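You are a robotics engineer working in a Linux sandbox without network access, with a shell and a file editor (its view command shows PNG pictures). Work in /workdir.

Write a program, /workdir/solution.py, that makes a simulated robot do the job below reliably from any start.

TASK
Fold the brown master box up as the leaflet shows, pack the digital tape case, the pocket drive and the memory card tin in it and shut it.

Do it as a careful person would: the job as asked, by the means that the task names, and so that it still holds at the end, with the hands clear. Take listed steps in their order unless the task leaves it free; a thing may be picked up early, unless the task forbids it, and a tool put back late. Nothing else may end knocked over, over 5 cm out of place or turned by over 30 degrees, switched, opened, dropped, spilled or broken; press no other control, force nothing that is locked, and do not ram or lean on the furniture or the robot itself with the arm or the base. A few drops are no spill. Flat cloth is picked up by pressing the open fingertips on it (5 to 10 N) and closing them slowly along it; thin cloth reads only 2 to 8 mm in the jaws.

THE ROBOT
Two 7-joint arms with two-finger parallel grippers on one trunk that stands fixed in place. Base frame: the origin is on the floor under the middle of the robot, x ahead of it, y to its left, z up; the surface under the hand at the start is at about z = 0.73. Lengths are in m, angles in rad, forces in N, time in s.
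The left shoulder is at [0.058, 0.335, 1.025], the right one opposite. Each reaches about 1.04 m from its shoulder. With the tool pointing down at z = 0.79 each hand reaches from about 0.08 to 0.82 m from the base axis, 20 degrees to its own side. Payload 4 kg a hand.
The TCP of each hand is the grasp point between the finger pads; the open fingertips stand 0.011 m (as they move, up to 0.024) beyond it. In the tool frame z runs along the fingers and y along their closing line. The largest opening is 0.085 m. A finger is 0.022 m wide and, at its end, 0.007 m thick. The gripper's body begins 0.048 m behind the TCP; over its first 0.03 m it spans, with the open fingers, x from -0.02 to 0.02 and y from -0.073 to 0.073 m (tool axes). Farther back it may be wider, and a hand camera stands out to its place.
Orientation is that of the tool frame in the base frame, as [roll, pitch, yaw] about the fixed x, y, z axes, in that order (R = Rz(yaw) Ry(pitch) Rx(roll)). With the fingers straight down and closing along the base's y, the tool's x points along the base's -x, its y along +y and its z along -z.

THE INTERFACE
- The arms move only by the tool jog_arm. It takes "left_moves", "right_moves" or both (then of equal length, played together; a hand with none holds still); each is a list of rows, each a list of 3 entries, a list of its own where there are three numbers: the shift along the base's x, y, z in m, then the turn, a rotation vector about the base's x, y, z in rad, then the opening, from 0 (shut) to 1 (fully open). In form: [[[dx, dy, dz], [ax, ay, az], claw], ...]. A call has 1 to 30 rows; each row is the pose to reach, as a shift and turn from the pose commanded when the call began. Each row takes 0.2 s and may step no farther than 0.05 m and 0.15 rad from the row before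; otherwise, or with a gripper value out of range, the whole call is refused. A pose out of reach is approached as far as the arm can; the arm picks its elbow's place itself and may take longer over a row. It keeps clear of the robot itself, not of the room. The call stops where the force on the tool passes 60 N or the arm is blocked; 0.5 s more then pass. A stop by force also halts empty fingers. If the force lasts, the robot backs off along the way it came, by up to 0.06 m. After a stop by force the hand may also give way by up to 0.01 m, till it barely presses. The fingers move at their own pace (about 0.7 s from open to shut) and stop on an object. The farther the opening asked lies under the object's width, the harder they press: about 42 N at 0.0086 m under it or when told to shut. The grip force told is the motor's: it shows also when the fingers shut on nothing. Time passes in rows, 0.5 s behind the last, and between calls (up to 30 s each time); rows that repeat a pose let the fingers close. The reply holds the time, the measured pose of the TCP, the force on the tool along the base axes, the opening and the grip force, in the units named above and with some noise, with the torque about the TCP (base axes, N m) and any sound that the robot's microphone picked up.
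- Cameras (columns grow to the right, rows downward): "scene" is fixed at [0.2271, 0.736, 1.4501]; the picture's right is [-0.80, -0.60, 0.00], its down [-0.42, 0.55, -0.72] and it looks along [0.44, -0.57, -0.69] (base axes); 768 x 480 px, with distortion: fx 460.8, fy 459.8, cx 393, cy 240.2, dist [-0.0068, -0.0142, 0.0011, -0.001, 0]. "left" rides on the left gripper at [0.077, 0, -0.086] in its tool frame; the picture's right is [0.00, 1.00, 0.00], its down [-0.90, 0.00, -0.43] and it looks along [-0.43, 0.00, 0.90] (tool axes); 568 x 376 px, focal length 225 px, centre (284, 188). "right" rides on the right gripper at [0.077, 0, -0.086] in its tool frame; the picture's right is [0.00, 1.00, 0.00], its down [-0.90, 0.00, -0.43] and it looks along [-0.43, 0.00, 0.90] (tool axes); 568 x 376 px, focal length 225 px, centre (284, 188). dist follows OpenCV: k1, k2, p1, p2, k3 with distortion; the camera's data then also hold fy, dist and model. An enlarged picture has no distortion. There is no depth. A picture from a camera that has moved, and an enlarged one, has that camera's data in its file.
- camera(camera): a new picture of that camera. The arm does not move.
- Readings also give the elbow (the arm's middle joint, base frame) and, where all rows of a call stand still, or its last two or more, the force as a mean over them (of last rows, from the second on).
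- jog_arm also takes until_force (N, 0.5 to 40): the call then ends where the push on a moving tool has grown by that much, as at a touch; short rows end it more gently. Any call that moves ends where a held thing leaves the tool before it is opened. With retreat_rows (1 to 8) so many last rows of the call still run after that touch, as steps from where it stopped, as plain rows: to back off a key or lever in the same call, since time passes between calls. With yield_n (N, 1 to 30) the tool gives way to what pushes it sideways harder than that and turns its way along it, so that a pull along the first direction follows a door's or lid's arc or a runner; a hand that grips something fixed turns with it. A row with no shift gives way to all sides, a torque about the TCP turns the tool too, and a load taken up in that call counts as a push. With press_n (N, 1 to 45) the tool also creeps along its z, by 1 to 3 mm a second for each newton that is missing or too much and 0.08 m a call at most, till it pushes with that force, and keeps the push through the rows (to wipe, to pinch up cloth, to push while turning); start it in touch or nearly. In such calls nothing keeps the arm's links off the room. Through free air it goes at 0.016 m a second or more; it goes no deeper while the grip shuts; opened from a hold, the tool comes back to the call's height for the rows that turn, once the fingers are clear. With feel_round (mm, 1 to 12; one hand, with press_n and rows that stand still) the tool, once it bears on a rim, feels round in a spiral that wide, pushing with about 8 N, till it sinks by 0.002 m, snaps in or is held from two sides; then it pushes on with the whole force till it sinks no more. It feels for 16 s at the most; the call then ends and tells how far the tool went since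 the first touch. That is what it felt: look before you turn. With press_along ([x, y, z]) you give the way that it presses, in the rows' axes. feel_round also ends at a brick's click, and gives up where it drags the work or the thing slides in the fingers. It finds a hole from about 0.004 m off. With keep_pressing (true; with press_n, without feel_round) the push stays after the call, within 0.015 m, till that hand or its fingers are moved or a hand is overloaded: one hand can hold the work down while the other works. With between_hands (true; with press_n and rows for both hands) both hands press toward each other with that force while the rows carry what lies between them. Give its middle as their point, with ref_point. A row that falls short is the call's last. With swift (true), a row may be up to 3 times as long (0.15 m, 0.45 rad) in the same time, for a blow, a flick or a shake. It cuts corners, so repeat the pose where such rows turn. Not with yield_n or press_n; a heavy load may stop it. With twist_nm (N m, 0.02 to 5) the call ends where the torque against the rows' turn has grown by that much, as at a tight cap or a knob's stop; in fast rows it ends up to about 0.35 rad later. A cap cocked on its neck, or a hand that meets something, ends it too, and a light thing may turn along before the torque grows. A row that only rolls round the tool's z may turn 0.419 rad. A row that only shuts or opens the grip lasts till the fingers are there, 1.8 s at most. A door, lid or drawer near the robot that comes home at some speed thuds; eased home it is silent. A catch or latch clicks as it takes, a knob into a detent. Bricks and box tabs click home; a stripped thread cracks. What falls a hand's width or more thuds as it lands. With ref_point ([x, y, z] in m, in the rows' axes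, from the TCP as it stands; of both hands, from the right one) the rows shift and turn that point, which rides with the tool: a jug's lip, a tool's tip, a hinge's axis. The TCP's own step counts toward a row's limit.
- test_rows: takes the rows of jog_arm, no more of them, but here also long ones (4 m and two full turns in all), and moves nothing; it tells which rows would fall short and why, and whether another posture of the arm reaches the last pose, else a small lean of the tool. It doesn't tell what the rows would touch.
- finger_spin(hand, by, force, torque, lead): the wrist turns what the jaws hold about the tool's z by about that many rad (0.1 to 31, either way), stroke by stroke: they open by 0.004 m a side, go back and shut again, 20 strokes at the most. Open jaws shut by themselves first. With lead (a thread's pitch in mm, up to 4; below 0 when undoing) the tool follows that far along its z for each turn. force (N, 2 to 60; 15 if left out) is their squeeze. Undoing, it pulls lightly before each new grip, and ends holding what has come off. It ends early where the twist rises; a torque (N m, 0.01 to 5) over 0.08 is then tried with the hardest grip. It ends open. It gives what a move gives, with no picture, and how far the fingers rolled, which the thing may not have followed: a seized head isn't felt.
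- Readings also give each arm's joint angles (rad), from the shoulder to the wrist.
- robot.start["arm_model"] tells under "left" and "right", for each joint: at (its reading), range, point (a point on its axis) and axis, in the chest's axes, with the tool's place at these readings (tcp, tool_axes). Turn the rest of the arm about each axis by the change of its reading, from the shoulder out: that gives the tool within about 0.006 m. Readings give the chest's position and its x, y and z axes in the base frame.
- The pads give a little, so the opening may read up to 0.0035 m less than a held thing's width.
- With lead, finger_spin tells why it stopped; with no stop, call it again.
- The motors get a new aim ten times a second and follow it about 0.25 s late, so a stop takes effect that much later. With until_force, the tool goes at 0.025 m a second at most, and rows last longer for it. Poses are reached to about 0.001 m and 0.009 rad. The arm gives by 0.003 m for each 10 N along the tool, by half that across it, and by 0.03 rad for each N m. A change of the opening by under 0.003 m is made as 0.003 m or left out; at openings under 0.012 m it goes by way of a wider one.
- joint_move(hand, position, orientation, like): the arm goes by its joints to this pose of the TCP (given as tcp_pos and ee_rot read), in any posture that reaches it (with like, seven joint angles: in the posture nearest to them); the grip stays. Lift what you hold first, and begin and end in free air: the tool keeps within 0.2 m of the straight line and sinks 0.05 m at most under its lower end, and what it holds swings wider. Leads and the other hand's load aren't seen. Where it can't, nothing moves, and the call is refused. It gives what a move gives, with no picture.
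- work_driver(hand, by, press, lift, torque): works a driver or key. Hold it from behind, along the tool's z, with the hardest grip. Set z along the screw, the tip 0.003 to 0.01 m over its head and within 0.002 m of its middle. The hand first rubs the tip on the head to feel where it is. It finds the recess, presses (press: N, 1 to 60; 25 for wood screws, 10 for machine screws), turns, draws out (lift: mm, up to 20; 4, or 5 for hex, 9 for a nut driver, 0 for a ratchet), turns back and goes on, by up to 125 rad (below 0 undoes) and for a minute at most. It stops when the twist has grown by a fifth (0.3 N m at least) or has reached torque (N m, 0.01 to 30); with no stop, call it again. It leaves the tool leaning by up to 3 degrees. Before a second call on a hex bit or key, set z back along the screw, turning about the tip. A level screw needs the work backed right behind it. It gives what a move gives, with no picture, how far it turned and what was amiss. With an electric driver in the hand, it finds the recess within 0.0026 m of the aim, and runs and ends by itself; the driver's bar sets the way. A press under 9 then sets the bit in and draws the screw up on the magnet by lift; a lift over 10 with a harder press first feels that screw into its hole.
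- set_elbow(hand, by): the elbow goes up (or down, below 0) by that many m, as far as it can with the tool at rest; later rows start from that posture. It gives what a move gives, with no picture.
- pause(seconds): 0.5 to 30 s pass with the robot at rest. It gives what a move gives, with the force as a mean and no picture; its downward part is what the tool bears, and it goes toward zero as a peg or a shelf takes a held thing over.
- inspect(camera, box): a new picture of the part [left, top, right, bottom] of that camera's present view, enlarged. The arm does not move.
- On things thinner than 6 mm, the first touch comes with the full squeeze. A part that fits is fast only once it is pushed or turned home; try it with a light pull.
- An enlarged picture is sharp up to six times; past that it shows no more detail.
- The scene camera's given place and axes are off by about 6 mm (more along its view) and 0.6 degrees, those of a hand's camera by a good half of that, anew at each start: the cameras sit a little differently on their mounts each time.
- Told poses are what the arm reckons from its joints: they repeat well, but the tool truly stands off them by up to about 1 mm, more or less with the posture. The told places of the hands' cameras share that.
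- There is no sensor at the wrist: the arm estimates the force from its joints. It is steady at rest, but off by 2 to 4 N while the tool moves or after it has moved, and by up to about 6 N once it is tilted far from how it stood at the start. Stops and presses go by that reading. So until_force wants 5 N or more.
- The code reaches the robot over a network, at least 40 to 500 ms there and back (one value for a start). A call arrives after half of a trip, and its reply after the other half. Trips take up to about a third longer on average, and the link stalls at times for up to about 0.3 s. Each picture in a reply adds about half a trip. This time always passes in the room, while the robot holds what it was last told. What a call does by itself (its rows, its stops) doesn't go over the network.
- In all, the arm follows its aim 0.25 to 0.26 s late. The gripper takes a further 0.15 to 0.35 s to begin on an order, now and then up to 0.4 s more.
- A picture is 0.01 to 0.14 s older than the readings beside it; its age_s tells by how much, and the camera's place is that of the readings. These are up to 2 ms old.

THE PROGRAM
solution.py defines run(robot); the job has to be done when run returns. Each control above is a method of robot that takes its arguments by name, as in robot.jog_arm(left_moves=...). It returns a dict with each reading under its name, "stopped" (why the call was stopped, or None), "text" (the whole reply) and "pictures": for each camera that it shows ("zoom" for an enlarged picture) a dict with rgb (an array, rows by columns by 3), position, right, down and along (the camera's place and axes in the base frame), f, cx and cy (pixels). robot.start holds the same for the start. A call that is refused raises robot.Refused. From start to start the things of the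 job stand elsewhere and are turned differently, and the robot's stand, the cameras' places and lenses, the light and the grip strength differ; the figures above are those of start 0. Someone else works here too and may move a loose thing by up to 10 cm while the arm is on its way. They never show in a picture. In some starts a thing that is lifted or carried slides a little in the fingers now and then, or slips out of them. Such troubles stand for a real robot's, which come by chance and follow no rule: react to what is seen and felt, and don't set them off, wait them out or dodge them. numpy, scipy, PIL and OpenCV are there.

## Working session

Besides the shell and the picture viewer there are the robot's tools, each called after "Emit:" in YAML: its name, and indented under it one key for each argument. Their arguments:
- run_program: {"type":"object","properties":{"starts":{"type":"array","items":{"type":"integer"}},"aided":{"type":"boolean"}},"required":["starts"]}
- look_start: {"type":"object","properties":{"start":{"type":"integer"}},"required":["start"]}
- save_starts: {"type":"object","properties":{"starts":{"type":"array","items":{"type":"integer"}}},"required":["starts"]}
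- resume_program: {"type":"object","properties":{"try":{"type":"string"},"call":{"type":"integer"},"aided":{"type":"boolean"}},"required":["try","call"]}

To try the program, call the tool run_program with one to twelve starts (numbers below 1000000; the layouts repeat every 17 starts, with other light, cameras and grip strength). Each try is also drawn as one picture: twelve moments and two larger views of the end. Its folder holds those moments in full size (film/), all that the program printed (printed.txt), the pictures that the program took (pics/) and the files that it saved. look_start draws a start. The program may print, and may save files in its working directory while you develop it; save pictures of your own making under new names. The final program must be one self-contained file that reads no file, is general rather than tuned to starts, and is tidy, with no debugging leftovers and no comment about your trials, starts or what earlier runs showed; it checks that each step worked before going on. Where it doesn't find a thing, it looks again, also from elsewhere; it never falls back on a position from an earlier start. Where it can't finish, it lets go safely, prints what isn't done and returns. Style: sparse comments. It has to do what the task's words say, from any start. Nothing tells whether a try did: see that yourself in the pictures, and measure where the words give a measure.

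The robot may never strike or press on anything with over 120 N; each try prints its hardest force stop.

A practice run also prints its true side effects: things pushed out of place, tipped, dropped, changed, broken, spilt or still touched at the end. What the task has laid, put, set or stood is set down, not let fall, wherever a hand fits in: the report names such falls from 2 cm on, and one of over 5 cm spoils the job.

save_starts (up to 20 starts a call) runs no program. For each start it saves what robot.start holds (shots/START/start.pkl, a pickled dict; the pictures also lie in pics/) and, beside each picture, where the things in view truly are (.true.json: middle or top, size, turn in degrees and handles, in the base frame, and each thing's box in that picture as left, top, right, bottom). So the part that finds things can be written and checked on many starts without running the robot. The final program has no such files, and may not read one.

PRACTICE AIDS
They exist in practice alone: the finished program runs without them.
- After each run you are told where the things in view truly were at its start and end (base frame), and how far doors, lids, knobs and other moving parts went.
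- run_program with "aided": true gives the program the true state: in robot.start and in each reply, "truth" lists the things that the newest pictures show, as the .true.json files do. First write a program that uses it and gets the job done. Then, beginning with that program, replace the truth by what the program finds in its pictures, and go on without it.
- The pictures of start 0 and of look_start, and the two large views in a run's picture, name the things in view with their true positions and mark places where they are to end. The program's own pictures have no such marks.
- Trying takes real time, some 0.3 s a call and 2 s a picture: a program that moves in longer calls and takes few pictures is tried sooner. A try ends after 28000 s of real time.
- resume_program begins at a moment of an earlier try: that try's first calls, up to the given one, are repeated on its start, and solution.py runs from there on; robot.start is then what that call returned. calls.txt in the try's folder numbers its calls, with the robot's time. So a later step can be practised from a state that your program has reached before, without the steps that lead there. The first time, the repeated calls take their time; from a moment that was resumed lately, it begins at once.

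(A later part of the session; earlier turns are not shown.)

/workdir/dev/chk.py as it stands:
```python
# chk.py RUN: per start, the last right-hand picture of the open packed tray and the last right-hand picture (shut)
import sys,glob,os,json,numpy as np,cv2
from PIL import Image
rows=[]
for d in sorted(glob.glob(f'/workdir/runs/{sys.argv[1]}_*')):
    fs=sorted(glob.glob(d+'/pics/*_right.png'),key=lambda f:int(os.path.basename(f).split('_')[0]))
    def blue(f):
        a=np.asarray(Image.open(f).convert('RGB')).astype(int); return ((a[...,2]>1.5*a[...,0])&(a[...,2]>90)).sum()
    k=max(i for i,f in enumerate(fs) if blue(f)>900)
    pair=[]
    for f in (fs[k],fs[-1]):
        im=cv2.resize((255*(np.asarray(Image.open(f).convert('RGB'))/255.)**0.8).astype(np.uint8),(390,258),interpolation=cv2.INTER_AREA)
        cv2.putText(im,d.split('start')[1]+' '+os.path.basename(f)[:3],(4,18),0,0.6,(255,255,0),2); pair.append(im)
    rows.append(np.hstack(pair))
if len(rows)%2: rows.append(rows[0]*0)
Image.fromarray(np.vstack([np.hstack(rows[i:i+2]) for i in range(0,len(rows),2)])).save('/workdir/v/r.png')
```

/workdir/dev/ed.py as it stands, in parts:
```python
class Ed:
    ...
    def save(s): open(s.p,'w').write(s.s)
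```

Emit:
run_program:
  starts: [59,60,61,62,63,64,65,67,68]

```text
start 59: the program ran to its end; ended at 657 s after 370 calls; force stops 0; side effects: none; picture: runs/093_start59/film.png
truly, at the start (base frame, m): brown master box middle [0.485, 0.13, 0.731], turned -3.0 degrees; digital tape case middle [0.68, -0.143, 0.747], turned -82.0 degrees; brown master box inside top [0.485, 0.131, 0.733], turned -3.0 degrees; pocket drive middle [0.593, -0.156, 0.747], turned -82.0 degrees; memory card tin middle [0.506, -0.169, 0.747], turned -82.0 degrees; brown master box back wall middle [0.492, 0.243, 0.731], turned to -0.0 degrees (shut 90.0, open 0.0); masters board middle [0.593, -0.156, 0.734], turned -82.0 degrees; brown master box lid middle [0.498, 0.351, 0.731], turned to 0.0 degrees (shut 90.0, open 0.0); brown master box left back ear middle [0.369, 0.249, 0.731], turned to 0.0 degrees (shut 90.0, open 0.0); brown master box right back ear middle [0.614, 0.235, 0.731], turned to 0.0 degrees (shut 90.0, open 0.0); brown master box left lid wing middle [0.386, 0.361, 0.731], turned to 0.0 degrees (shut 90.0, open 0.0); brown master box left side middle [0.362, 0.137, 0.731], turned to -0.0 degrees (shut 90.0, open 0.0); brown master box right lid wing middle [0.611, 0.347, 0.731], turned to 0.0 degrees (shut 90.0, open 0.0); brown master box right side middle [0.608, 0.122, 0.731], turned to 0.0 degrees (shut 90.0, open 0.0); brown master box inner wall middle [0.475, -0.042, 0.731], turned to -0.0 degrees (shut 90.0, open 0.0); brown master box wall top middle [0.476, -0.013, 0.731], turned to -0.0 degrees (shut 90.0, open 0.0)
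truly, at the end (base frame, m): brown master box middle [0.539, 0.087, 0.731], turned -1.0 degrees; masters board middle [0.593, -0.156, 0.734], turned -82.0 degrees; brown master box wall top middle [0.537, 0.003, 0.785], turned to 88.7 degrees (shut 90.0, open 0.0); brown master box front wall middle [0.537, 0.0, 0.758], turned to 89.5 degrees (shut 90.0, open 0.0); brown master box lid flap middle [0.537, 0.011, 0.762], turned to 87.3 degrees (shut 90.0, open 0.0); brown master box inner wall middle [0.537, 0.007, 0.759], turned to 90.5 degrees (shut 90.0, open 0.0); brown master box back wall middle [0.541, 0.174, 0.758], turned to 87.6 degrees (shut 90.0, open 0.0); brown master box lid middle [0.539, 0.094, 0.784], turned to 92.4 degrees (shut 90.0, open 0.0); brown master box right lid wing middle [0.631, 0.088, 0.764], turned to 90.6 degrees (shut 90.0, open 0.0); brown master box right side middle [0.636, 0.085, 0.758], turned to 89.3 degrees (shut 90.0, open 0.0); brown master box left lid wing middle [0.448, 0.092, 0.764], turned to 91.3 degrees (shut 90.0, open 0.0); brown master box left side middle [0.442, 0.089, 0.758], turned to 89.3 degrees (shut 90.0, open 0.0); yellow choir t-shirt middle [0.73, -0.354, 0.763], its own corners (two of the hem, then the upper outer ends) [[0.664, -0.357, 0.731], [0.72, -0.359, 0.731], [0.758, -0.453, 0.731], [0.672, -0.276, 0.736]], the middle of its top edge [0.812, -0.36, 0.732], 20% lying open; master box leaflet middle [0.862, 0.111, 0.863], turned -90.0 degrees
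truly, parts that move: brown master box back wall turns from 90 (shut) to 0 (open) degrees: -0 at the start, -1.3 to 90.5 on the way, 87.6 at the end; brown master box lid turns from 90 (shut) to 0 (open) degrees: 0 at the start, 0 to 92.4 on the way, 92.4 at the end; brown master box left back ear turns from 90 (shut) to 0 (open) degrees: 0 at the start, -27.5 to 139.5 on the way, 89.4 at the end; brown master box right back ear turns from 90 (shut) to 0 (open) degrees: 0 at the start, -27.9 to 140.1 on the way, 89.4 at the end; brown master box left lid wing turns from 90 (shut) to 0 (open) degrees: 0 at the start, 0 to 156 on the way, 91.3 at the end; brown master box left side turns from 90 (shut) to 0 (open) degrees: -0 at the start, -0 to 146.1 on the way, 89.3 at the end; brown master box right lid wing turns from 90 (shut) to 0 (open) degrees: 0 at the start, 0 to 154.8 on the way, 90.6 at the end; brown master box right side turns from 90 (shut) to 0 (open) degrees: 0 at the start, 0 to 146.7 on the way, 89.3 at the end
The box is folded, packed and shut.

start 60: the program ran to its end; ended at 808 s after 411 calls; force stops 0; side effects: none; picture: runs/093_start60/film.png
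truly, at the start (base frame, m): brown master box middle [0.639, 0.256, 0.731], turned 32.0 degrees; digital tape case middle [0.85, -0.024, 0.747], turned -74.0 degrees; brown master box inside top [0.639, 0.257, 0.733], turned 32.0 degrees; pocket drive middle [0.765, -0.048, 0.747], turned -74.0 degrees; memory card tin middle [0.68, -0.072, 0.747], turned -74.0 degrees; brown master box left side middle [0.535, 0.191, 0.731], turned to 0.0 degrees (shut 90.0, open 0.0); brown master box left back ear middle [0.476, 0.287, 0.731], turned to 0.0 degrees (shut 90.0, open 0.0); brown master box back wall middle [0.58, 0.352, 0.731], turned to -0.0 degrees (shut 90.0, open 0.0); brown master box left front ear middle [0.594, 0.096, 0.731], turned to -0.0 degrees (shut 90.0, open 0.0); brown master box left lid wing middle [0.426, 0.388, 0.731], turned to 0.0 degrees (shut 90.0, open 0.0); brown master box front wall middle [0.699, 0.159, 0.731], turned to -0.0 degrees (shut 90.0, open 0.0); brown master box lid middle [0.524, 0.444, 0.731], turned to -0.0 degrees (shut 90.0, open 0.0); brown master box wall top middle [0.714, 0.134, 0.731], turned to -0.0 degrees (shut 90.0, open 0.0); brown master box inner wall middle [0.73, 0.109, 0.731], turned to -0.0 degrees (shut 90.0, open 0.0); brown master box right side middle [0.744, 0.32, 0.731], turned to -0.0 degrees (shut 90.0, open 0.0); brown master box right back ear middle [0.685, 0.416, 0.731], turned to 0.0 degrees (shut 90.0, open 0.0)
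truly, at the end (base frame, m): brown master box wall top middle [0.545, 0.03, 0.785], turned to 89.5 degrees (shut 90.0, open 0.0); brown master box front wall middle [0.545, 0.027, 0.758], turned to 89.5 degrees (shut 90.0, open 0.0); brown master box inner wall middle [0.545, 0.034, 0.758], turned to 89.7 degrees (shut 90.0, open 0.0); brown master box lid flap middle [0.545, 0.038, 0.761], turned to 86.9 degrees (shut 90.0, open 0.0); brown master box back wall middle [0.546, 0.201, 0.758], turned to 87.6 degrees (shut 90.0, open 0.0); brown master box lid middle [0.545, 0.121, 0.784], turned to 92.8 degrees (shut 90.0, open 0.0); brown master box right lid wing middle [0.637, 0.117, 0.763], turned to 90.1 degrees (shut 90.0, open 0.0); masters board middle [0.765, -0.048, 0.734], turned -74.0 degrees; brown master box left lid wing middle [0.453, 0.118, 0.763], turned to 90.2 degrees (shut 90.0, open 0.0); brown master box right side middle [0.642, 0.113, 0.758], turned to 89.4 degrees (shut 90.0, open 0.0); brown master box left side middle [0.449, 0.114, 0.758], turned to 89.4 degrees (shut 90.0, open 0.0); yellow choir t-shirt middle [0.83, -0.254, 0.763], its own corners (two of the hem, then the upper outer ends) [[0.764, -0.257, 0.731], [0.82, -0.259, 0.731], [0.858, -0.353, 0.731], [0.772, -0.176, 0.736]], the middle of its top edge [0.912, -0.26, 0.732], 20% lying open
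truly, parts that move: brown master box left side turns from 90 (shut) to 0 (open) degrees: 0 at the start, -0.1 to 143.7 on the way, 89.4 at the end; brown master box left back ear turns from 90 (shut) to 0 (open) degrees: 0 at the start, -20.8 to 141.8 on the way, 89.5 at the end; brown master box back wall turns from 90 (shut) to 0 (open) degrees: -0 at the start, -0.7 to 90.5 on the way, 87.6 at the end; brown master box left front ear turns from 90 (shut) to 0 (open) degrees: -0 at the start, -20.8 to 142.8 on the way, 89.6 at the end; brown master box left lid wing turns from 90 (shut) to 0 (open) degrees: 0 at the start, 0 to 153.9 on the way, 90.2 at the end; brown master box front wall turns from 90 (shut) to 0 (open) degrees: -0 at the start, -1.4 to 90.8 on the way, 89.5 at the end; brown master box lid turns from 90 (shut) to 0 (open) degrees: -0 at the start, -1.1 to 92.8 on the way, 92.8 at the end; brown master box wall top turns from 90 (shut) to 0 (open) degrees: -0 at the start, -0.1 to 93.3 on the way, 89.5 at the end
The box is folded, packed and shut.

start 61: the program ran to its end; ended at 699 s after 357 calls; force stops 0; side effects: none; picture: runs/093_start61/film.png
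truly, at the start (base frame, m): brown master box middle [0.601, 0.247, 0.731], turned -31.0 degrees; digital tape case middle [0.573, -0.197, 0.747], turned -171.0 degrees; brown master box inside top [0.602, 0.249, 0.733], turned -31.0 degrees; pocket drive middle [0.56, -0.11, 0.747], turned -171.0 degrees; memory card tin middle [0.546, -0.023, 0.747], turned -171.0 degrees; brown master box left side middle [0.496, 0.312, 0.731], turned to 0.0 degrees (shut 90.0, open 0.0); brown master box back wall middle [0.66, 0.344, 0.731], turned to -0.0 degrees (shut 90.0, open 0.0); brown master box front wall middle [0.542, 0.151, 0.731], turned to -0.0 degrees (shut 90.0, open 0.0); brown master box left back ear middle [0.555, 0.408, 0.731], turned to 0.0 degrees (shut 90.0, open 0.0); brown master box left front ear middle [0.437, 0.216, 0.731], turned to -0.0 degrees (shut 90.0, open 0.0); masters board middle [0.56, -0.11, 0.734], turned -171.0 degrees; brown master box wall top middle [0.526, 0.125, 0.731], turned to -0.0 degrees (shut 90.0, open 0.0); brown master box right side middle [0.706, 0.183, 0.731], turned to 0.0 degrees (shut 90.0, open 0.0); brown master box inner wall middle [0.511, 0.1, 0.731], turned to -0.0 degrees (shut 90.0, open 0.0); brown master box right back ear middle [0.765, 0.279, 0.731], turned to 0.0 degrees (shut 90.0, open 0.0); brown master box right front ear middle [0.647, 0.087, 0.731], turned to -0.0 degrees (shut 90.0, open 0.0)
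truly, at the end (base frame, m): brown master box middle [0.5, 0.16, 0.731], turned -1.0 degrees; brown master box wall top middle [0.499, 0.076, 0.784], turned to 91.5 degrees (shut 90.0, open 0.0); masters board middle [0.56, -0.11, 0.734], turned -171.0 degrees; brown master box front wall middle [0.499, 0.073, 0.758], turned to 89.5 degrees (shut 90.0, open 0.0); brown master box lid flap middle [0.499, 0.084, 0.762], turned to 87.2 degrees (shut 90.0, open 0.0); brown master box inner wall middle [0.499, 0.08, 0.758], turned to 87.7 degrees (shut 90.0, open 0.0); brown master box back wall middle [0.501, 0.247, 0.758], turned to 87.6 degrees (shut 90.0, open 0.0); brown master box lid middle [0.5, 0.167, 0.784], turned to 92.5 degrees (shut 90.0, open 0.0); brown master box right lid wing middle [0.592, 0.162, 0.764], turned to 89.6 degrees (shut 90.0, open 0.0); brown master box right side middle [0.597, 0.158, 0.758], turned to 89.7 degrees (shut 90.0, open 0.0); brown master box left lid wing middle [0.408, 0.165, 0.764], turned to 90.9 degrees (shut 90.0, open 0.0); brown master box left side middle [0.403, 0.161, 0.758], turned to 89.5 degrees (shut 90.0, open 0.0); yellow choir t-shirt middle [0.78, -0.254, 0.763], its own corners (two of the hem, then the upper outer ends) [[0.714, -0.257, 0.731], [0.771, -0.259, 0.731], [0.808, -0.352, 0.731], [0.723, -0.176, 0.736]], the middle of its top edge [0.862, -0.26, 0.732], 20% lying open
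truly, parts that move: brown master box left side turns from 90 (shut) to 0 (open) degrees: 0 at the start, 0 to 145.4 on the way, 89.5 at the end; brown master box back wall turns from 90 (shut) to 0 (open) degrees: -0 at the start, -0.2 to 90.5 on the way, 87.6 at the end; brown master box front wall turns from 90 (shut) to 0 (open) degrees: -0 at the start, -1.2 to 91 on the way, 89.5 at the end; brown master box left back ear turns from 90 (shut) to 0 (open) degrees: 0 at the start, -25.4 to 142.8 on the way, 90 at the end; brown master box left front ear turns from 90 (shut) to 0 (open) degrees: -0 at the start, -25.5 to 143.2 on the way, 89.6 at the end; brown master box wall top turns from 90 (shut) to 0 (open) degrees: -0 at the start, -0.1 to 94.9 on the way, 91.5 at the end; brown master box right side turns from 90 (shut) to 0 (open) degrees: 0 at the start, 0 to 142.6 on the way, 89.7 at the end; brown master box inner wall turns from 90 (shut) to 0 (open) degrees: -0 at the start, -1.2 to 114.2 on the way, 87.7 at the end
The box is folded, packed and shut.

start 62: the program ran to its end; ended at 690 s after 363 calls; force stops 0; side effects: none; picture: runs/093_start62/film.png
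truly, at the start (base frame, m): brown master box middle [0.479, 0.116, 0.731], turned 1.0 degrees; digital tape case middle [0.769, -0.197, 0.747], turned -93.0 degrees; brown master box inside top [0.479, 0.117, 0.733], turned 1.0 degrees; pocket drive middle [0.681, -0.192, 0.747], turned -93.0 degrees; memory card tin middle [0.593, -0.187, 0.747], turned -93.0 degrees; brown master box right side middle [0.602, 0.118, 0.731], turned to 0.0 degrees (shut 90.0, open 0.0); brown master box back wall middle [0.476, 0.229, 0.731], turned to -0.0 degrees (shut 90.0, open 0.0); brown master box right back ear middle [0.599, 0.231, 0.731], turned to 0.0 degrees (shut 90.0, open 0.0); brown master box front wall middle [0.481, 0.002, 0.731], turned to -0.0 degrees (shut 90.0, open 0.0); brown master box right front ear middle [0.604, 0.006, 0.731], turned to -0.0 degrees (shut 90.0, open 0.0); brown master box left side middle [0.356, 0.113, 0.731], turned to -0.0 degrees (shut 90.0, open 0.0); yellow choir t-shirt middle [0.73, -0.404, 0.763], its own corners (two of the hem, then the upper outer ends) [[0.664, -0.407, 0.731], [0.72, -0.409, 0.731], [0.758, -0.503, 0.731], [0.672, -0.326, 0.736]], the middle of its top edge [0.812, -0.41, 0.732], 20% lying open; brown master box wall top middle [0.482, -0.027, 0.731], turned to -0.0 degrees (shut 90.0, open 0.0); brown master box left back ear middle [0.353, 0.226, 0.731], turned to 0.0 degrees (shut 90.0, open 0.0); brown master box lid middle [0.474, 0.337, 0.731], turned to 0.0 degrees (shut 90.0, open 0.0); brown master box right lid wing middle [0.587, 0.343, 0.731], turned to 0.0 degrees (shut 90.0, open 0.0)
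truly, at the end (base frame, m): brown master box middle [0.537, 0.084, 0.731], turned 0.0 degrees; brown master box wall top middle [0.536, 0.001, 0.784], turned to 92.6 degrees (shut 90.0, open 0.0); brown master box front wall middle [0.536, -0.003, 0.758], turned to 89.5 degrees (shut 90.0, open 0.0); brown master box lid flap middle [0.536, 0.009, 0.763], turned to 87.5 degrees (shut 90.0, open 0.0); brown master box inner wall middle [0.536, 0.005, 0.758], turned to 86.7 degrees (shut 90.0, open 0.0); brown master box back wall middle [0.538, 0.172, 0.758], turned to 87.6 degrees (shut 90.0, open 0.0); masters board middle [0.681, -0.192, 0.734], turned -93.0 degrees; brown master box lid middle [0.537, 0.091, 0.785], turned to 92.2 degrees (shut 90.0, open 0.0); brown master box right lid wing middle [0.629, 0.087, 0.764], turned to 89.9 degrees (shut 90.0, open 0.0); brown master box left lid wing middle [0.445, 0.088, 0.764], turned to 90.9 degrees (shut 90.0, open 0.0); brown master box right side middle [0.634, 0.084, 0.758], turned to 89.7 degrees (shut 90.0, open 0.0); brown master box left side middle [0.44, 0.085, 0.758], turned to 89.7 degrees (shut 90.0, open 0.0); yellow choir t-shirt middle [0.73, -0.404, 0.763], its own corners (two of the hem, then the upper outer ends) [[0.664, -0.407, 0.731], [0.72, -0.409, 0.731], [0.758, -0.503, 0.731], [0.672, -0.326, 0.736]], the middle of its top edge [0.812, -0.41, 0.732], 20% lying open; master box leaflet middle [0.848, 0.117, 0.863], turned -93.0 degrees
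truly, parts that move: brown master box right side turns from 90 (shut) to 0 (open) degrees: 0 at the start, 0 to 141.9 on the way, 89.7 at the end; brown master box back wall turns from 90 (shut) to 0 (open) degrees: -0 at the start, -1.1 to 90.5 on the way, 87.6 at the end; brown master box right back ear turns from 90 (shut) to 0 (open) degrees: 0 at the start, -15.8 to 142.3 on the way, 89.5 at the end; brown master box front wall turns from 90 (shut) to 0 (open) degrees: -0 at the start, -0.2 to 91.1 on the way, 89.5 at the end; brown master box right front ear turns from 90 (shut) to 0 (open) degrees: -0 at the start, -15.9 to 142.7 on the way, 89.6 at the end; brown master box left side turns from 90 (shut) to 0 (open) degrees: -0 at the start, -0 to 144.6 on the way, 89.7 at the end; brown master box wall top turns from 90 (shut) to 0 (open) degrees: -0 at the start, -0.1 to 93.9 on the way, 92.6 at the end; brown master box left back ear turns from 90 (shut) to 0 (open) degrees: 0 at the start, -23.1 to 143.1 on the way, 90 at the end
The box is folded, packed and shut.

start 63: the program ran to its end; ended at 590 s after 361 calls; force stops 0; side effects: none; picture: runs/093_start63/film.png
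truly, at the start (base frame, m): brown master box middle [0.664, 0.245, 0.731], turned 10.0 degrees; digital tape case middle [0.753, -0.082, 0.747], turned -87.0 degrees; brown master box inside top [0.664, 0.247, 0.733], turned 10.0 degrees; pocket drive middle [0.665, -0.088, 0.747], turned -87.0 degrees; memory card tin middle [0.577, -0.093, 0.747], turned -87.0 degrees; masters board middle [0.665, -0.088, 0.734], turned -87.0 degrees; brown master box left back ear middle [0.523, 0.335, 0.731], turned to 0.0 degrees (shut 90.0, open 0.0); brown master box left side middle [0.542, 0.224, 0.731], turned to 0.0 degrees (shut 90.0, open 0.0); brown master box left lid wing middle [0.514, 0.447, 0.731], turned to 0.0 degrees (shut 90.0, open 0.0); brown master box left front ear middle [0.562, 0.113, 0.731], turned to -0.0 degrees (shut 90.0, open 0.0); brown master box back wall middle [0.644, 0.357, 0.731], turned to -0.0 degrees (shut 90.0, open 0.0); brown master box lid middle [0.626, 0.463, 0.731], turned to 0.0 degrees (shut 90.0, open 0.0); yellow choir t-shirt middle [0.83, -0.304, 0.763], its own corners (two of the hem, then the upper outer ends) [[0.764, -0.307, 0.731], [0.821, -0.309, 0.731], [0.858, -0.402, 0.731], [0.773, -0.226, 0.736]], the middle of its top edge [0.912, -0.31, 0.732], 20% lying open; brown master box inner wall middle [0.694, 0.075, 0.731], turned to -0.0 degrees (shut 90.0, open 0.0); brown master box front wall middle [0.683, 0.133, 0.731], turned to -0.0 degrees (shut 90.0, open 0.0); brown master box wall top middle [0.689, 0.104, 0.731], turned to -0.0 degrees (shut 90.0, open 0.0)
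truly, at the end (base frame, m): brown master box wall top middle [0.54, 0.012, 0.784], turned to 92.5 degrees (shut 90.0, open 0.0); brown master box front wall middle [0.539, 0.008, 0.758], turned to 89.5 degrees (shut 90.0, open 0.0); brown master box inner wall middle [0.54, 0.016, 0.758], turned to 86.7 degrees (shut 90.0, open 0.0); brown master box lid flap middle [0.54, 0.02, 0.759], turned to 86.2 degrees (shut 90.0, open 0.0); masters board middle [0.665, -0.087, 0.734], turned -87.0 degrees; brown master box back wall middle [0.54, 0.183, 0.758], turned to 87.7 degrees (shut 90.0, open 0.0); brown master box lid middle [0.54, 0.102, 0.783], turned to 93.6 degrees (shut 90.0, open 0.0); brown master box right lid wing middle [0.632, 0.099, 0.762], turned to 90.8 degrees (shut 90.0, open 0.0); brown master box left lid wing middle [0.448, 0.1, 0.762], turned to 90.5 degrees (shut 90.0, open 0.0); brown master box right side middle [0.637, 0.095, 0.758], turned to 89.7 degrees (shut 90.0, open 0.0); brown master box left side middle [0.443, 0.096, 0.758], turned to 89.7 degrees (shut 90.0, open 0.0); yellow choir t-shirt middle [0.83, -0.304, 0.763], its own corners (two of the hem, then the upper outer ends) [[0.764, -0.307, 0.731], [0.821, -0.309, 0.731], [0.858, -0.402, 0.731], [0.773, -0.226, 0.736]], the middle of its top edge [0.912, -0.31, 0.732], 20% lying open
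truly, parts that move: brown master box left back ear turns from 90 (shut) to 0 (open) degrees: 0 at the start, -22.3 to 143.6 on the way, 90 at the end; brown master box left side turns from 90 (shut) to 0 (open) degrees: 0 at the start, 0 to 144.3 on the way, 89.7 at the end; brown master box left lid wing turns from 90 (shut) to 0 (open) degrees: 0 at the start, 0 to 154.7 on the way, 90.5 at the end; brown master box left front ear turns from 90 (shut) to 0 (open) degrees: -0 at the start, -22.3 to 143.9 on the way, 89.6 at the end; brown master box back wall turns from 90 (shut) to 0 (open) degrees: -0 at the start, -1 to 90.5 on the way, 87.7 at the end; brown master box lid turns from 90 (shut) to 0 (open) degrees: 0 at the start, -0.9 to 93.6 on the way, 93.6 at the end; brown master box inner wall turns from 90 (shut) to 0 (open) degrees: -0 at the start, -1.2 to 120.5 on the way, 86.7 at the end; brown master box front wall turns from 90 (shut) to 0 (open) degrees: -0 at the start, -0.1 to 91.2 on the way, 89.5 at the end
The box is folded, packed and shut.

start 64: the program ran to its end; ended at 659 s after 358 calls; force stops 0; side effects: none; picture: runs/093_start64/film.png
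truly, at the start (base frame, m): brown master box middle [0.591, 0.088, 0.731], turned 0.0 degrees; digital tape case middle [0.784, -0.189, 0.747], turned -86.0 degrees; brown master box inside top [0.591, 0.09, 0.733], turned 0.0 degrees; pocket drive middle [0.697, -0.194, 0.747], turned -86.0 degrees; memory card tin middle [0.609, -0.2, 0.747], turned -86.0 degrees; brown master box inner wall middle [0.592, -0.084, 0.731], turned to -0.0 degrees (shut 90.0, open 0.0); brown master box wall top middle [0.591, -0.055, 0.731], turned to -0.0 degrees (shut 90.0, open 0.0); masters board middle [0.697, -0.194, 0.734], turned -86.0 degrees; brown master box left front ear middle [0.468, -0.025, 0.731], turned to -0.0 degrees (shut 90.0, open 0.0); brown master box left side middle [0.468, 0.088, 0.731], turned to -0.0 degrees (shut 90.0, open 0.0); brown master box left back ear middle [0.468, 0.2, 0.731], turned to 0.0 degrees (shut 90.0, open 0.0); brown master box front wall middle [0.591, -0.025, 0.731], turned to -0.0 degrees (shut 90.0, open 0.0); brown master box back wall middle [0.591, 0.201, 0.731], turned to -0.0 degrees (shut 90.0, open 0.0); brown master box left lid wing middle [0.478, 0.312, 0.731], turned to 0.0 degrees (shut 90.0, open 0.0); brown master box right front ear middle [0.714, -0.024, 0.731], turned to -0.0 degrees (shut 90.0, open 0.0); brown master box lid middle [0.59, 0.309, 0.731], turned to 0.0 degrees (shut 90.0, open 0.0)
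truly, at the end (base frame, m): brown master box wall top middle [0.548, 0.001, 0.784], turned to 92.4 degrees (shut 90.0, open 0.0); brown master box front wall middle [0.548, -0.002, 0.758], turned to 89.5 degrees (shut 90.0, open 0.0); brown master box inner wall middle [0.548, 0.005, 0.758], turned to 86.8 degrees (shut 90.0, open 0.0); brown master box lid flap middle [0.548, 0.009, 0.76], turned to 86.7 degrees (shut 90.0, open 0.0); brown master box back wall middle [0.549, 0.172, 0.758], turned to 87.6 degrees (shut 90.0, open 0.0); masters board middle [0.697, -0.194, 0.734], turned -86.0 degrees; brown master box left back ear middle [0.482, 0.169, 0.758], turned to 89.5 degrees (shut 90.0, open 0.0); brown master box lid middle [0.549, 0.092, 0.784], turned to 93.0 degrees (shut 90.0, open 0.0); brown master box right lid wing middle [0.641, 0.088, 0.763], turned to 89.6 degrees (shut 90.0, open 0.0); brown master box left lid wing middle [0.457, 0.089, 0.763], turned to 90.3 degrees (shut 90.0, open 0.0); brown master box right side middle [0.645, 0.084, 0.758], turned to 89.7 degrees (shut 90.0, open 0.0); brown master box left side middle [0.452, 0.085, 0.758], turned to 89.7 degrees (shut 90.0, open 0.0); yellow choir t-shirt middle [0.83, -0.404, 0.763], its own corners (two of the hem, then the upper outer ends) [[0.764, -0.407, 0.731], [0.82, -0.409, 0.731], [0.858, -0.503, 0.731], [0.772, -0.326, 0.736]], the middle of its top edge [0.912, -0.41, 0.732], 20% lying open
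truly, parts that move: brown master box inner wall turns from 90 (shut) to 0 (open) degrees: -0 at the start, -0 to 121.3 on the way, 86.8 at the end; brown master box wall top turns from 90 (shut) to 0 (open) degrees: -0 at the start, -0.1 to 93.6 on the way, 92.4 at the end; brown master box left front ear turns from 90 (shut) to 0 (open) degrees: -0 at the start, -22.1 to 141.1 on the way, 89.6 at the end; brown master box left side turns from 90 (shut) to 0 (open) degrees: -0 at the start, -0 to 144.2 on the way, 89.7 at the end; brown master box left back ear turns from 90 (shut) to 0 (open) degrees: 0 at the start, -22.1 to 143 on the way, 89.5 at the end; brown master box front wall turns from 90 (shut) to 0 (open) degrees: -0 at the start, -0.6 to 91.3 on the way, 89.5 at the end; brown master box back wall turns from 90 (shut) to 0 (open) degrees: -0 at the start, -2.3 to 90.5 on the way, 87.6 at the end; brown master box left lid wing turns from 90 (shut) to 0 (open) degrees: 0 at the start, 0 to 154.2 on the way, 90.3 at the end
The box is folded, packed and shut.

start 65: the program ran to its end; ended at 622 s after 370 calls; force stops 0; side effects: none; picture: runs/093_start65/film.png
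truly, at the start (base frame, m): brown master box middle [0.632, 0.235, 0.731], turned 20.0 degrees; digital tape case middle [0.572, -0.064, 0.747], turned 95.0 degrees; brown master box inside top [0.631, 0.236, 0.733], turned 20.0 degrees; pocket drive middle [0.66, -0.056, 0.747], turned 95.0 degrees; memory card tin middle [0.747, -0.049, 0.747], turned 95.0 degrees; brown master box back wall middle [0.593, 0.341, 0.731], turned to -0.0 degrees (shut 90.0, open 0.0); brown master box left back ear middle [0.478, 0.298, 0.731], turned to 0.0 degrees (shut 90.0, open 0.0); masters board middle [0.66, -0.056, 0.734], turned 95.0 degrees; brown master box left side middle [0.516, 0.193, 0.731], turned to 0.0 degrees (shut 90.0, open 0.0); brown master box lid middle [0.557, 0.443, 0.731], turned to -0.0 degrees (shut 90.0, open 0.0); brown master box left lid wing middle [0.45, 0.407, 0.731], turned to 0.0 degrees (shut 90.0, open 0.0); brown master box right back ear middle [0.709, 0.382, 0.731], turned to 0.0 degrees (shut 90.0, open 0.0); brown master box left front ear middle [0.555, 0.087, 0.731], turned to -0.0 degrees (shut 90.0, open 0.0); brown master box right side middle [0.748, 0.276, 0.731], turned to 0.0 degrees (shut 90.0, open 0.0); brown master box right lid wing middle [0.661, 0.484, 0.731], turned to 0.0 degrees (shut 90.0, open 0.0); brown master box front wall middle [0.671, 0.128, 0.731], turned to -0.0 degrees (shut 90.0, open 0.0)
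truly, at the end (base frame, m): brown master box wall top middle [0.542, 0.044, 0.785], turned to 88.7 degrees (shut 90.0, open 0.0); brown master box front wall middle [0.542, 0.041, 0.758], turned to 89.5 degrees (shut 90.0, open 0.0); brown master box lid flap middle [0.542, 0.053, 0.763], turned to 87.4 degrees (shut 90.0, open 0.0); brown master box inner wall middle [0.542, 0.048, 0.759], turned to 90.5 degrees (shut 90.0, open 0.0); masters board middle [0.659, -0.056, 0.734], turned 95.0 degrees; brown master box back wall middle [0.544, 0.216, 0.758], turned to 87.6 degrees (shut 90.0, open 0.0); brown master box lid middle [0.543, 0.135, 0.785], turned to 92.3 degrees (shut 90.0, open 0.0); brown master box right lid wing middle [0.635, 0.131, 0.764], turned to 90.1 degrees (shut 90.0, open 0.0); brown master box left lid wing middle [0.451, 0.133, 0.764], turned to 89.4 degrees (shut 90.0, open 0.0); brown master box right side middle [0.64, 0.127, 0.758], turned to 89.3 degrees (shut 90.0, open 0.0); brown master box left side middle [0.446, 0.129, 0.758], turned to 89.3 degrees (shut 90.0, open 0.0); yellow choir t-shirt middle [0.83, -0.254, 0.763], its own corners (two of the hem, then the upper outer ends) [[0.764, -0.257, 0.731], [0.821, -0.259, 0.731], [0.858, -0.352, 0.731], [0.773, -0.176, 0.736]], the middle of its top edge [0.912, -0.26, 0.732], 20% lying open; master box leaflet middle [0.944, 0.362, 0.863], turned -92.0 degrees; workbench lamp switch middle [0.458, -0.402, 0.633], turned to 7.0 degrees (shut -7.0, open 7.0)
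truly, parts that move: brown master box back wall turns from 90 (shut) to 0 (open) degrees: -0 at the start, -0.5 to 90.5 on the way, 87.6 at the end; brown master box left back ear turns from 90 (shut) to 0 (open) degrees: 0 at the start, -19.7 to 141.1 on the way, 89.4 at the end; brown master box left side turns from 90 (shut) to 0 (open) degrees: 0 at the start, -0.2 to 143.3 on the way, 89.3 at the end; brown master box lid turns from 90 (shut) to 0 (open) degrees: -0 at the start, -0.9 to 92.3 on the way, 92.3 at the end; brown master box left lid wing turns from 90 (shut) to 0 (open) degrees: 0 at the start, 0 to 152.7 on the way, 89.4 at the end; brown master box right back ear turns from 90 (shut) to 0 (open) degrees: 0 at the start, -13.8 to 142.7 on the way, 89.4 at the end; brown master box left front ear turns from 90 (shut) to 0 (open) degrees: -0 at the start, -19.7 to 143.2 on the way, 89.6 at the end; brown master box right side turns from 90 (shut) to 0 (open) degrees: 0 at the start, 0 to 141.3 on the way, 89.3 at the end
The box is folded, packed and shut.

start 67: the program ran to its end; ended at 618 s after 355 calls; force stops 0; side effects: none; picture: runs/093_start67/film.png
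truly, at the start (base frame, m): brown master box middle [0.562, 0.14, 0.731], turned 10.0 degrees; digital tape case middle [0.582, -0.15, 0.747], turned 100.0 degrees; brown master box inside top [0.562, 0.141, 0.733], turned 10.0 degrees; pocket drive middle [0.669, -0.134, 0.747], turned 100.0 degrees; memory card tin middle [0.755, -0.118, 0.747], turned 100.0 degrees; brown master box left back ear middle [0.422, 0.23, 0.731], turned to 0.0 degrees (shut 90.0, open 0.0); brown master box back wall middle [0.543, 0.251, 0.731], turned to -0.0 degrees (shut 90.0, open 0.0); brown master box left lid wing middle [0.413, 0.342, 0.731], turned to 0.0 degrees (shut 90.0, open 0.0); brown master box lid middle [0.524, 0.358, 0.731], turned to 0.0 degrees (shut 90.0, open 0.0); brown master box left side middle [0.44, 0.119, 0.731], turned to 0.0 degrees (shut 90.0, open 0.0); brown master box right back ear middle [0.664, 0.271, 0.731], turned to 0.0 degrees (shut 90.0, open 0.0); brown master box right lid wing middle [0.635, 0.38, 0.731], turned to 0.0 degrees (shut 90.0, open 0.0); brown master box lid flap middle [0.507, 0.46, 0.731], turned to 0.0 degrees (shut 90.0, open 0.0); brown master box right side middle [0.683, 0.16, 0.731], turned to 0.0 degrees (shut 90.0, open 0.0); masters board middle [0.669, -0.134, 0.734], turned 100.0 degrees; brown master box inner wall middle [0.591, -0.031, 0.731], turned to -0.0 degrees (shut 90.0, open 0.0)
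truly, at the end (base frame, m): brown master box wall top middle [0.538, -0.001, 0.784], turned to 92.9 degrees (shut 90.0, open 0.0); brown master box front wall middle [0.538, -0.004, 0.758], turned to 89.5 degrees (shut 90.0, open 0.0); brown master box inner wall middle [0.538, 0.003, 0.758], turned to 86.3 degrees (shut 90.0, open 0.0); brown master box lid flap middle [0.538, 0.008, 0.76], turned to 86.7 degrees (shut 90.0, open 0.0); masters board middle [0.669, -0.134, 0.734], turned 100.0 degrees; brown master box back wall middle [0.539, 0.171, 0.758], turned to 87.7 degrees (shut 90.0, open 0.0); brown master box lid middle [0.539, 0.09, 0.783], turned to 93.1 degrees (shut 90.0, open 0.0); brown master box right lid wing middle [0.63, 0.086, 0.763], turned to 91.4 degrees (shut 90.0, open 0.0); brown master box right side middle [0.635, 0.082, 0.758], turned to 89.7 degrees (shut 90.0, open 0.0); brown master box left lid wing middle [0.447, 0.087, 0.763], turned to 91.3 degrees (shut 90.0, open 0.0); brown master box left side middle [0.442, 0.084, 0.758], turned to 89.7 degrees (shut 90.0, open 0.0); yellow choir t-shirt middle [0.73, -0.354, 0.763], its own corners (two of the hem, then the upper outer ends) [[0.664, -0.357, 0.731], [0.72, -0.359, 0.731], [0.758, -0.453, 0.731], [0.672, -0.276, 0.736]], the middle of its top edge [0.812, -0.36, 0.732], 20% lying open; master box leaflet middle [0.912, 0.205, 0.863], turned -97.0 degrees
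truly, parts that move: brown master box left back ear turns from 90 (shut) to 0 (open) degrees: 0 at the start, -26.6 to 143.3 on the way, 90 at the end; brown master box back wall turns from 90 (shut) to 0 (open) degrees: -0 at the start, -1.6 to 90.5 on the way, 87.7 at the end; brown master box left lid wing turns from 90 (shut) to 0 (open) degrees: 0 at the start, 0 to 155.8 on the way, 91.3 at the end; brown master box lid turns from 90 (shut) to 0 (open) degrees: 0 at the start, -1.6 to 93.1 on the way, 93.1 at the end; brown master box left side turns from 90 (shut) to 0 (open) degrees: 0 at the start, 0 to 145.8 on the way, 89.7 at the end; brown master box right back ear turns from 90 (shut) to 0 (open) degrees: 0 at the start, -17.9 to 142.5 on the way, 89.5 at the end; brown master box right lid wing turns from 90 (shut) to 0 (open) degrees: 0 at the start, 0 to 156 on the way, 91.4 at the end; brown master box lid flap turns from 90 (shut) to 0 (open) degrees: 0 at the start, 0 to 107.1 on the way, 86.7 at the end
The box is folded, packed and shut.

start 68: the program ran to its end; ended at 717 s after 419 calls; force stops 0; side effects: none; picture: runs/093_start68/film.png
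truly, at the start (base frame, m): brown master box middle [0.611, 0.201, 0.731], turned 4.0 degrees; digital tape case middle [0.696, -0.064, 0.747], turned 86.0 degrees; brown master box inside top [0.611, 0.203, 0.733], turned 4.0 degrees; pocket drive middle [0.784, -0.07, 0.747], turned 86.0 degrees; memory card tin middle [0.872, -0.076, 0.747], turned 86.0 degrees; brown master box back wall middle [0.604, 0.314, 0.731], turned to -0.0 degrees (shut 90.0, open 0.0); brown master box left side middle [0.489, 0.193, 0.731], turned to 0.0 degrees (shut 90.0, open 0.0); brown master box left back ear middle [0.481, 0.305, 0.731], turned to 0.0 degrees (shut 90.0, open 0.0); brown master box right side middle [0.734, 0.209, 0.731], turned to 0.0 degrees (shut 90.0, open 0.0); brown master box right back ear middle [0.727, 0.321, 0.731], turned to 0.0 degrees (shut 90.0, open 0.0); brown master box front wall middle [0.619, 0.088, 0.731], turned to -0.0 degrees (shut 90.0, open 0.0); brown master box lid middle [0.596, 0.422, 0.731], turned to 0.0 degrees (shut 90.0, open 0.0); brown master box left front ear middle [0.496, 0.08, 0.731], turned to -0.0 degrees (shut 90.0, open 0.0); brown master box left lid wing middle [0.484, 0.417, 0.731], turned to 0.0 degrees (shut 90.0, open 0.0); brown master box wall top middle [0.621, 0.058, 0.731], turned to -0.0 degrees (shut 90.0, open 0.0); brown master box right front ear middle [0.742, 0.097, 0.731], turned to -0.0 degrees (shut 90.0, open 0.0)
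truly, at the end (base frame, m): brown master box middle [0.543, 0.121, 0.731], turned -1.0 degrees; brown master box wall top middle [0.542, 0.037, 0.785], turned to 88.2 degrees (shut 90.0, open 0.0); brown master box front wall middle [0.542, 0.034, 0.758], turned to 89.5 degrees (shut 90.0, open 0.0); brown master box inner wall middle [0.542, 0.041, 0.759], turned to 91.0 degrees (shut 90.0, open 0.0); brown master box lid flap middle [0.542, 0.046, 0.76], turned to 86.7 degrees (shut 90.0, open 0.0); brown master box back wall middle [0.545, 0.209, 0.758], turned to 87.6 degrees (shut 90.0, open 0.0); brown master box lid middle [0.544, 0.128, 0.783], turned to 93.1 degrees (shut 90.0, open 0.0); brown master box right lid wing middle [0.635, 0.123, 0.763], turned to 91.7 degrees (shut 90.0, open 0.0); brown master box right side middle [0.64, 0.119, 0.758], turned to 89.4 degrees (shut 90.0, open 0.0); brown master box left lid wing middle [0.452, 0.127, 0.763], turned to 90.3 degrees (shut 90.0, open 0.0); brown master box left side middle [0.447, 0.123, 0.758], turned to 89.4 degrees (shut 90.0, open 0.0); masters board middle [0.784, -0.07, 0.734], turned 86.0 degrees; yellow choir t-shirt middle [0.83, -0.304, 0.763], its own corners (two of the hem, then the upper outer ends) [[0.764, -0.307, 0.731], [0.821, -0.309, 0.731], [0.858, -0.402, 0.731], [0.773, -0.226, 0.736]], the middle of its top edge [0.912, -0.31, 0.732], 20% lying open; master box leaflet middle [0.946, 0.244, 0.863], turned -87.0 degrees
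truly, parts that move: brown master box back wall turns from 90 (shut) to 0 (open) degrees: -0 at the start, -0.4 to 90.5 on the way, 87.6 at the end; brown master box left side turns from 90 (shut) to 0 (open) degrees: 0 at the start, 0 to 144.8 on the way, 89.4 at the end; brown master box left back ear turns from 90 (shut) to 0 (open) degrees: 0 at the start, -23.8 to 141.7 on the way, 90 at the end; brown master box right side turns from 90 (shut) to 0 (open) degrees: 0 at the start, 0 to 142.5 on the way, 89.4 at the end; brown master box right back ear turns from 90 (shut) to 0 (open) degrees: 0 at the start, -17.3 to 140.4 on the way, 89.5 at the end; brown master box front wall turns from 90 (shut) to 0 (open) degrees: -0 at the start, -0.6 to 91.4 on the way, 89.5 at the end; brown master box lid turns from 90 (shut) to 0 (open) degrees: 0 at the start, 0 to 93.1 on the way, 93.1 at the end; brown master box left front ear turns from 90 (shut) to 0 (open) degrees: -0 at the start, -23.8 to 142.8 on the way, 89.6 at the end
The box is folded, packed and shut.
```

```bash
cd /workdir && python3 dev/chk.py '09[23]' && python3 - <<'E'
import glob,re
from PIL import Image
im=Image.open('v/r.png'); im.resize((int(im.width*.8),int(im.height*.8)),Image.LANCZOS).save('v/r.png')
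for d in sorted(glob.glob('runs/09[23]_*')):
    L=[l.split() for l in open(d+'/calls.txt')]
    s=''.join({'jog_arm':'j','camera':'c','pause':'P','joint_move':'M'}[l[3]] for l in L)
    i=[m.start() for m in re.finditer('jccjccjccjcc',s) if m.start()>150][0]
    print(d[5:],i,re.sub(r'j+',lambda m:str(len(m.group())),s[i+12:]).replace('cccc','cc').split('2c3')[0],'|',open(d+'/printed.txt').read().strip())
E
```

```text
092_start49 263 1c6cc6c1c6cc6c1c6cc6c | The box is folded, packed and shut.
092_start57 256 1c6cc6c1c6cc6c1c6cc6c | The box is folded, packed and shut.
092_start58 252 1c6cc6c1c6cc6c1c6cc6c | The box is folded, packed and shut.
092_start66 259 1c6cc6c1c6cc6c1c6cc6c | The box is folded, packed and shut.
093_start59 266 1c6cc6c1c6cc6c1c6cc6c | The box is folded, packed and shut.
093_start60 255 1c2cc1cc1c6cc6c6cc6c1c2cc1cc1c6cc6c6cc6c1c6cc6c | The box is folded, packed and shut.
093_start61 253 1c6cc6c1c6cc6c1c6cc6c | The box is folded, packed and shut.
093_start62 251 1c6cc6c1c6cc6c1c7c1c6cc6c | The box is folded, packed and shut.
093_start63 255 1c6cc6c1c6cc6c1c6cc6c | The box is folded, packed and shut.
093_start64 252 1c6cc6c1c6cc6c1c6cc6c | The box is folded, packed and shut.
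093_start65 252 1c6cc6c1c6cc6c1c7c1c6cc6c | The box is folded, packed and shut.
093_start67 253 1c6cc6c1c6cc6c1c6cc6c | The box is folded, packed and shut.
093_start68 252 1c6cc6c2c2cc1cc1c7cc6c6cc6c1c2cc1cc1c9c3cc1cc1cc1cc1c6cc6c | The box is folded, packed and shut.
```

View /workdir/v/r.png

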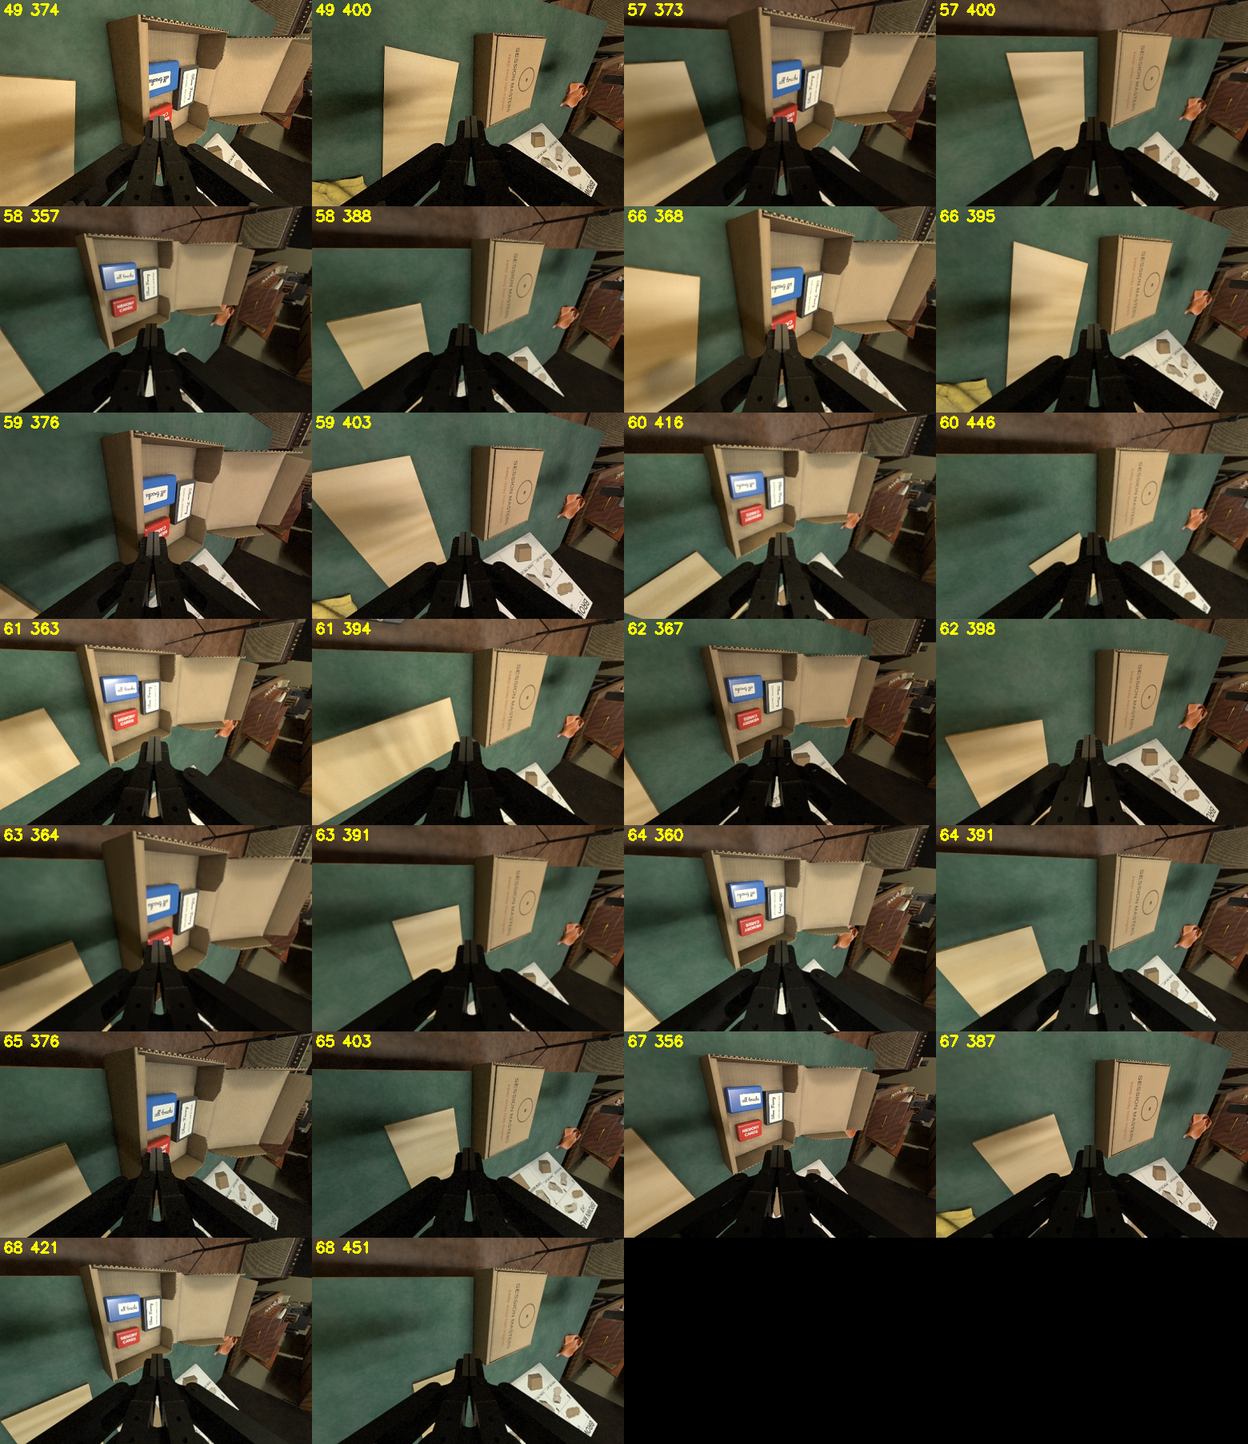

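```bash
cd /workdir && python3 - <<'E'
import cv2,numpy as np,glob,os,re
from PIL import Image
rows=[]
for d,pat in (('093_start62','cj{7}cjc'),('093_start65','cj{7}cjc'),('093_start68','cj{9}cjjjcc')):
    L=[l.split() for l in open(f'runs/{d}/calls.txt')]
    s=''.join({'jog_arm':'j','camera':'c','pause':'P','joint_move':'M'}[l[3]] for l in L)
    i=[m.start() for m in re.finditer(pat,s) if m.start()>270][0]
    fs=sorted(glob.glob(f'runs/{d}/pics/*.png'))[3:][s[:i].count('c'):]
    fs=[f for f in fs if 'right' in f]
    fs=fs[:4] if d[-2:]!='68' else [fs[0],fs[1],fs[4],fs[6]]
    ims=[]
    for f in fs:
        a=np.asarray(Image.open(f).convert('RGB'))
        a=cv2.resize((255*(a/255.)**0.8).astype(np.uint8),(330,218),interpolation=cv2.INTER_AREA)
        cv2.putText(a,d[-2:]+' '+os.path.basename(f)[:3],(4,18),0,0.6,(255,255,0),2); ims.append(a)
    rows.append(np.hstack(ims))
Image.fromarray(np.vstack(rows)).save('v/sl.png')
E
md5sum solution.py runs/093_start68/solution.py; grep -nE "open\(|pickle|truth|import " solution.py
```

```text
444dd0aafd1a20fa93e260d9db64d83e  solution.py
444dd0aafd1a20fa93e260d9db64d83e  runs/093_start68/solution.py
6:import re
8:import cv2
9:import numpy as np
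10:from scipy.spatial.transform import Rotation
```

View /workdir/v/sl.png

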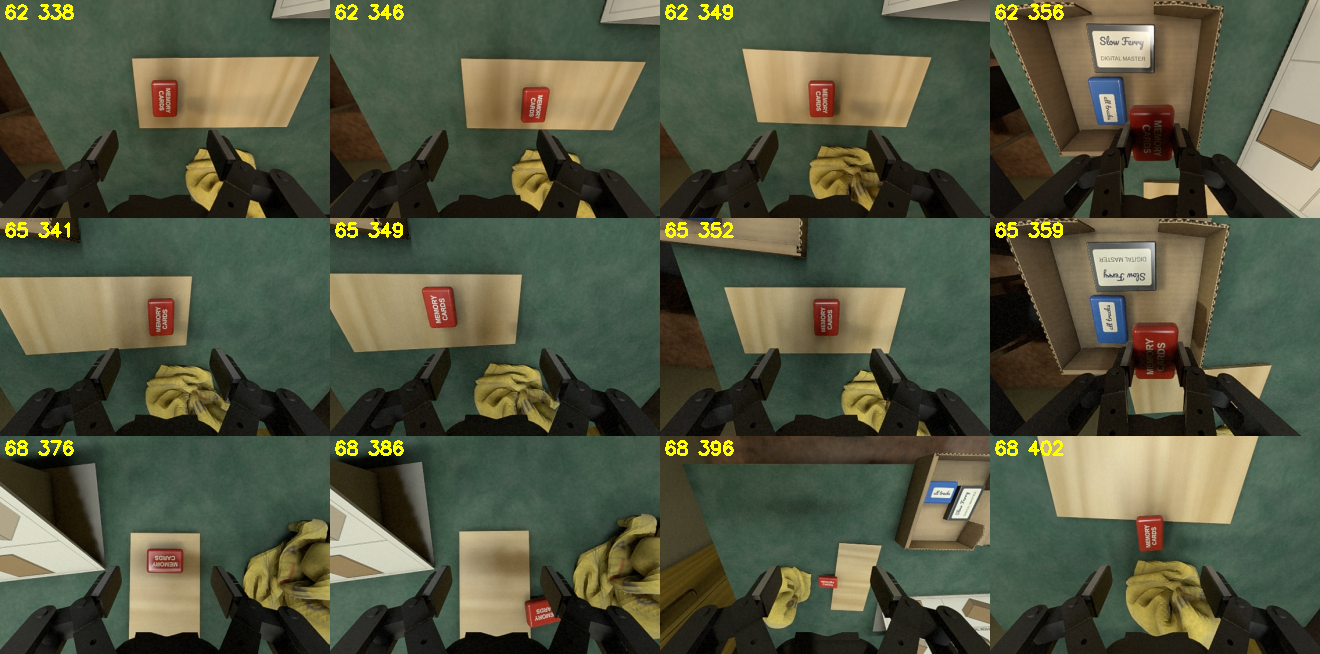

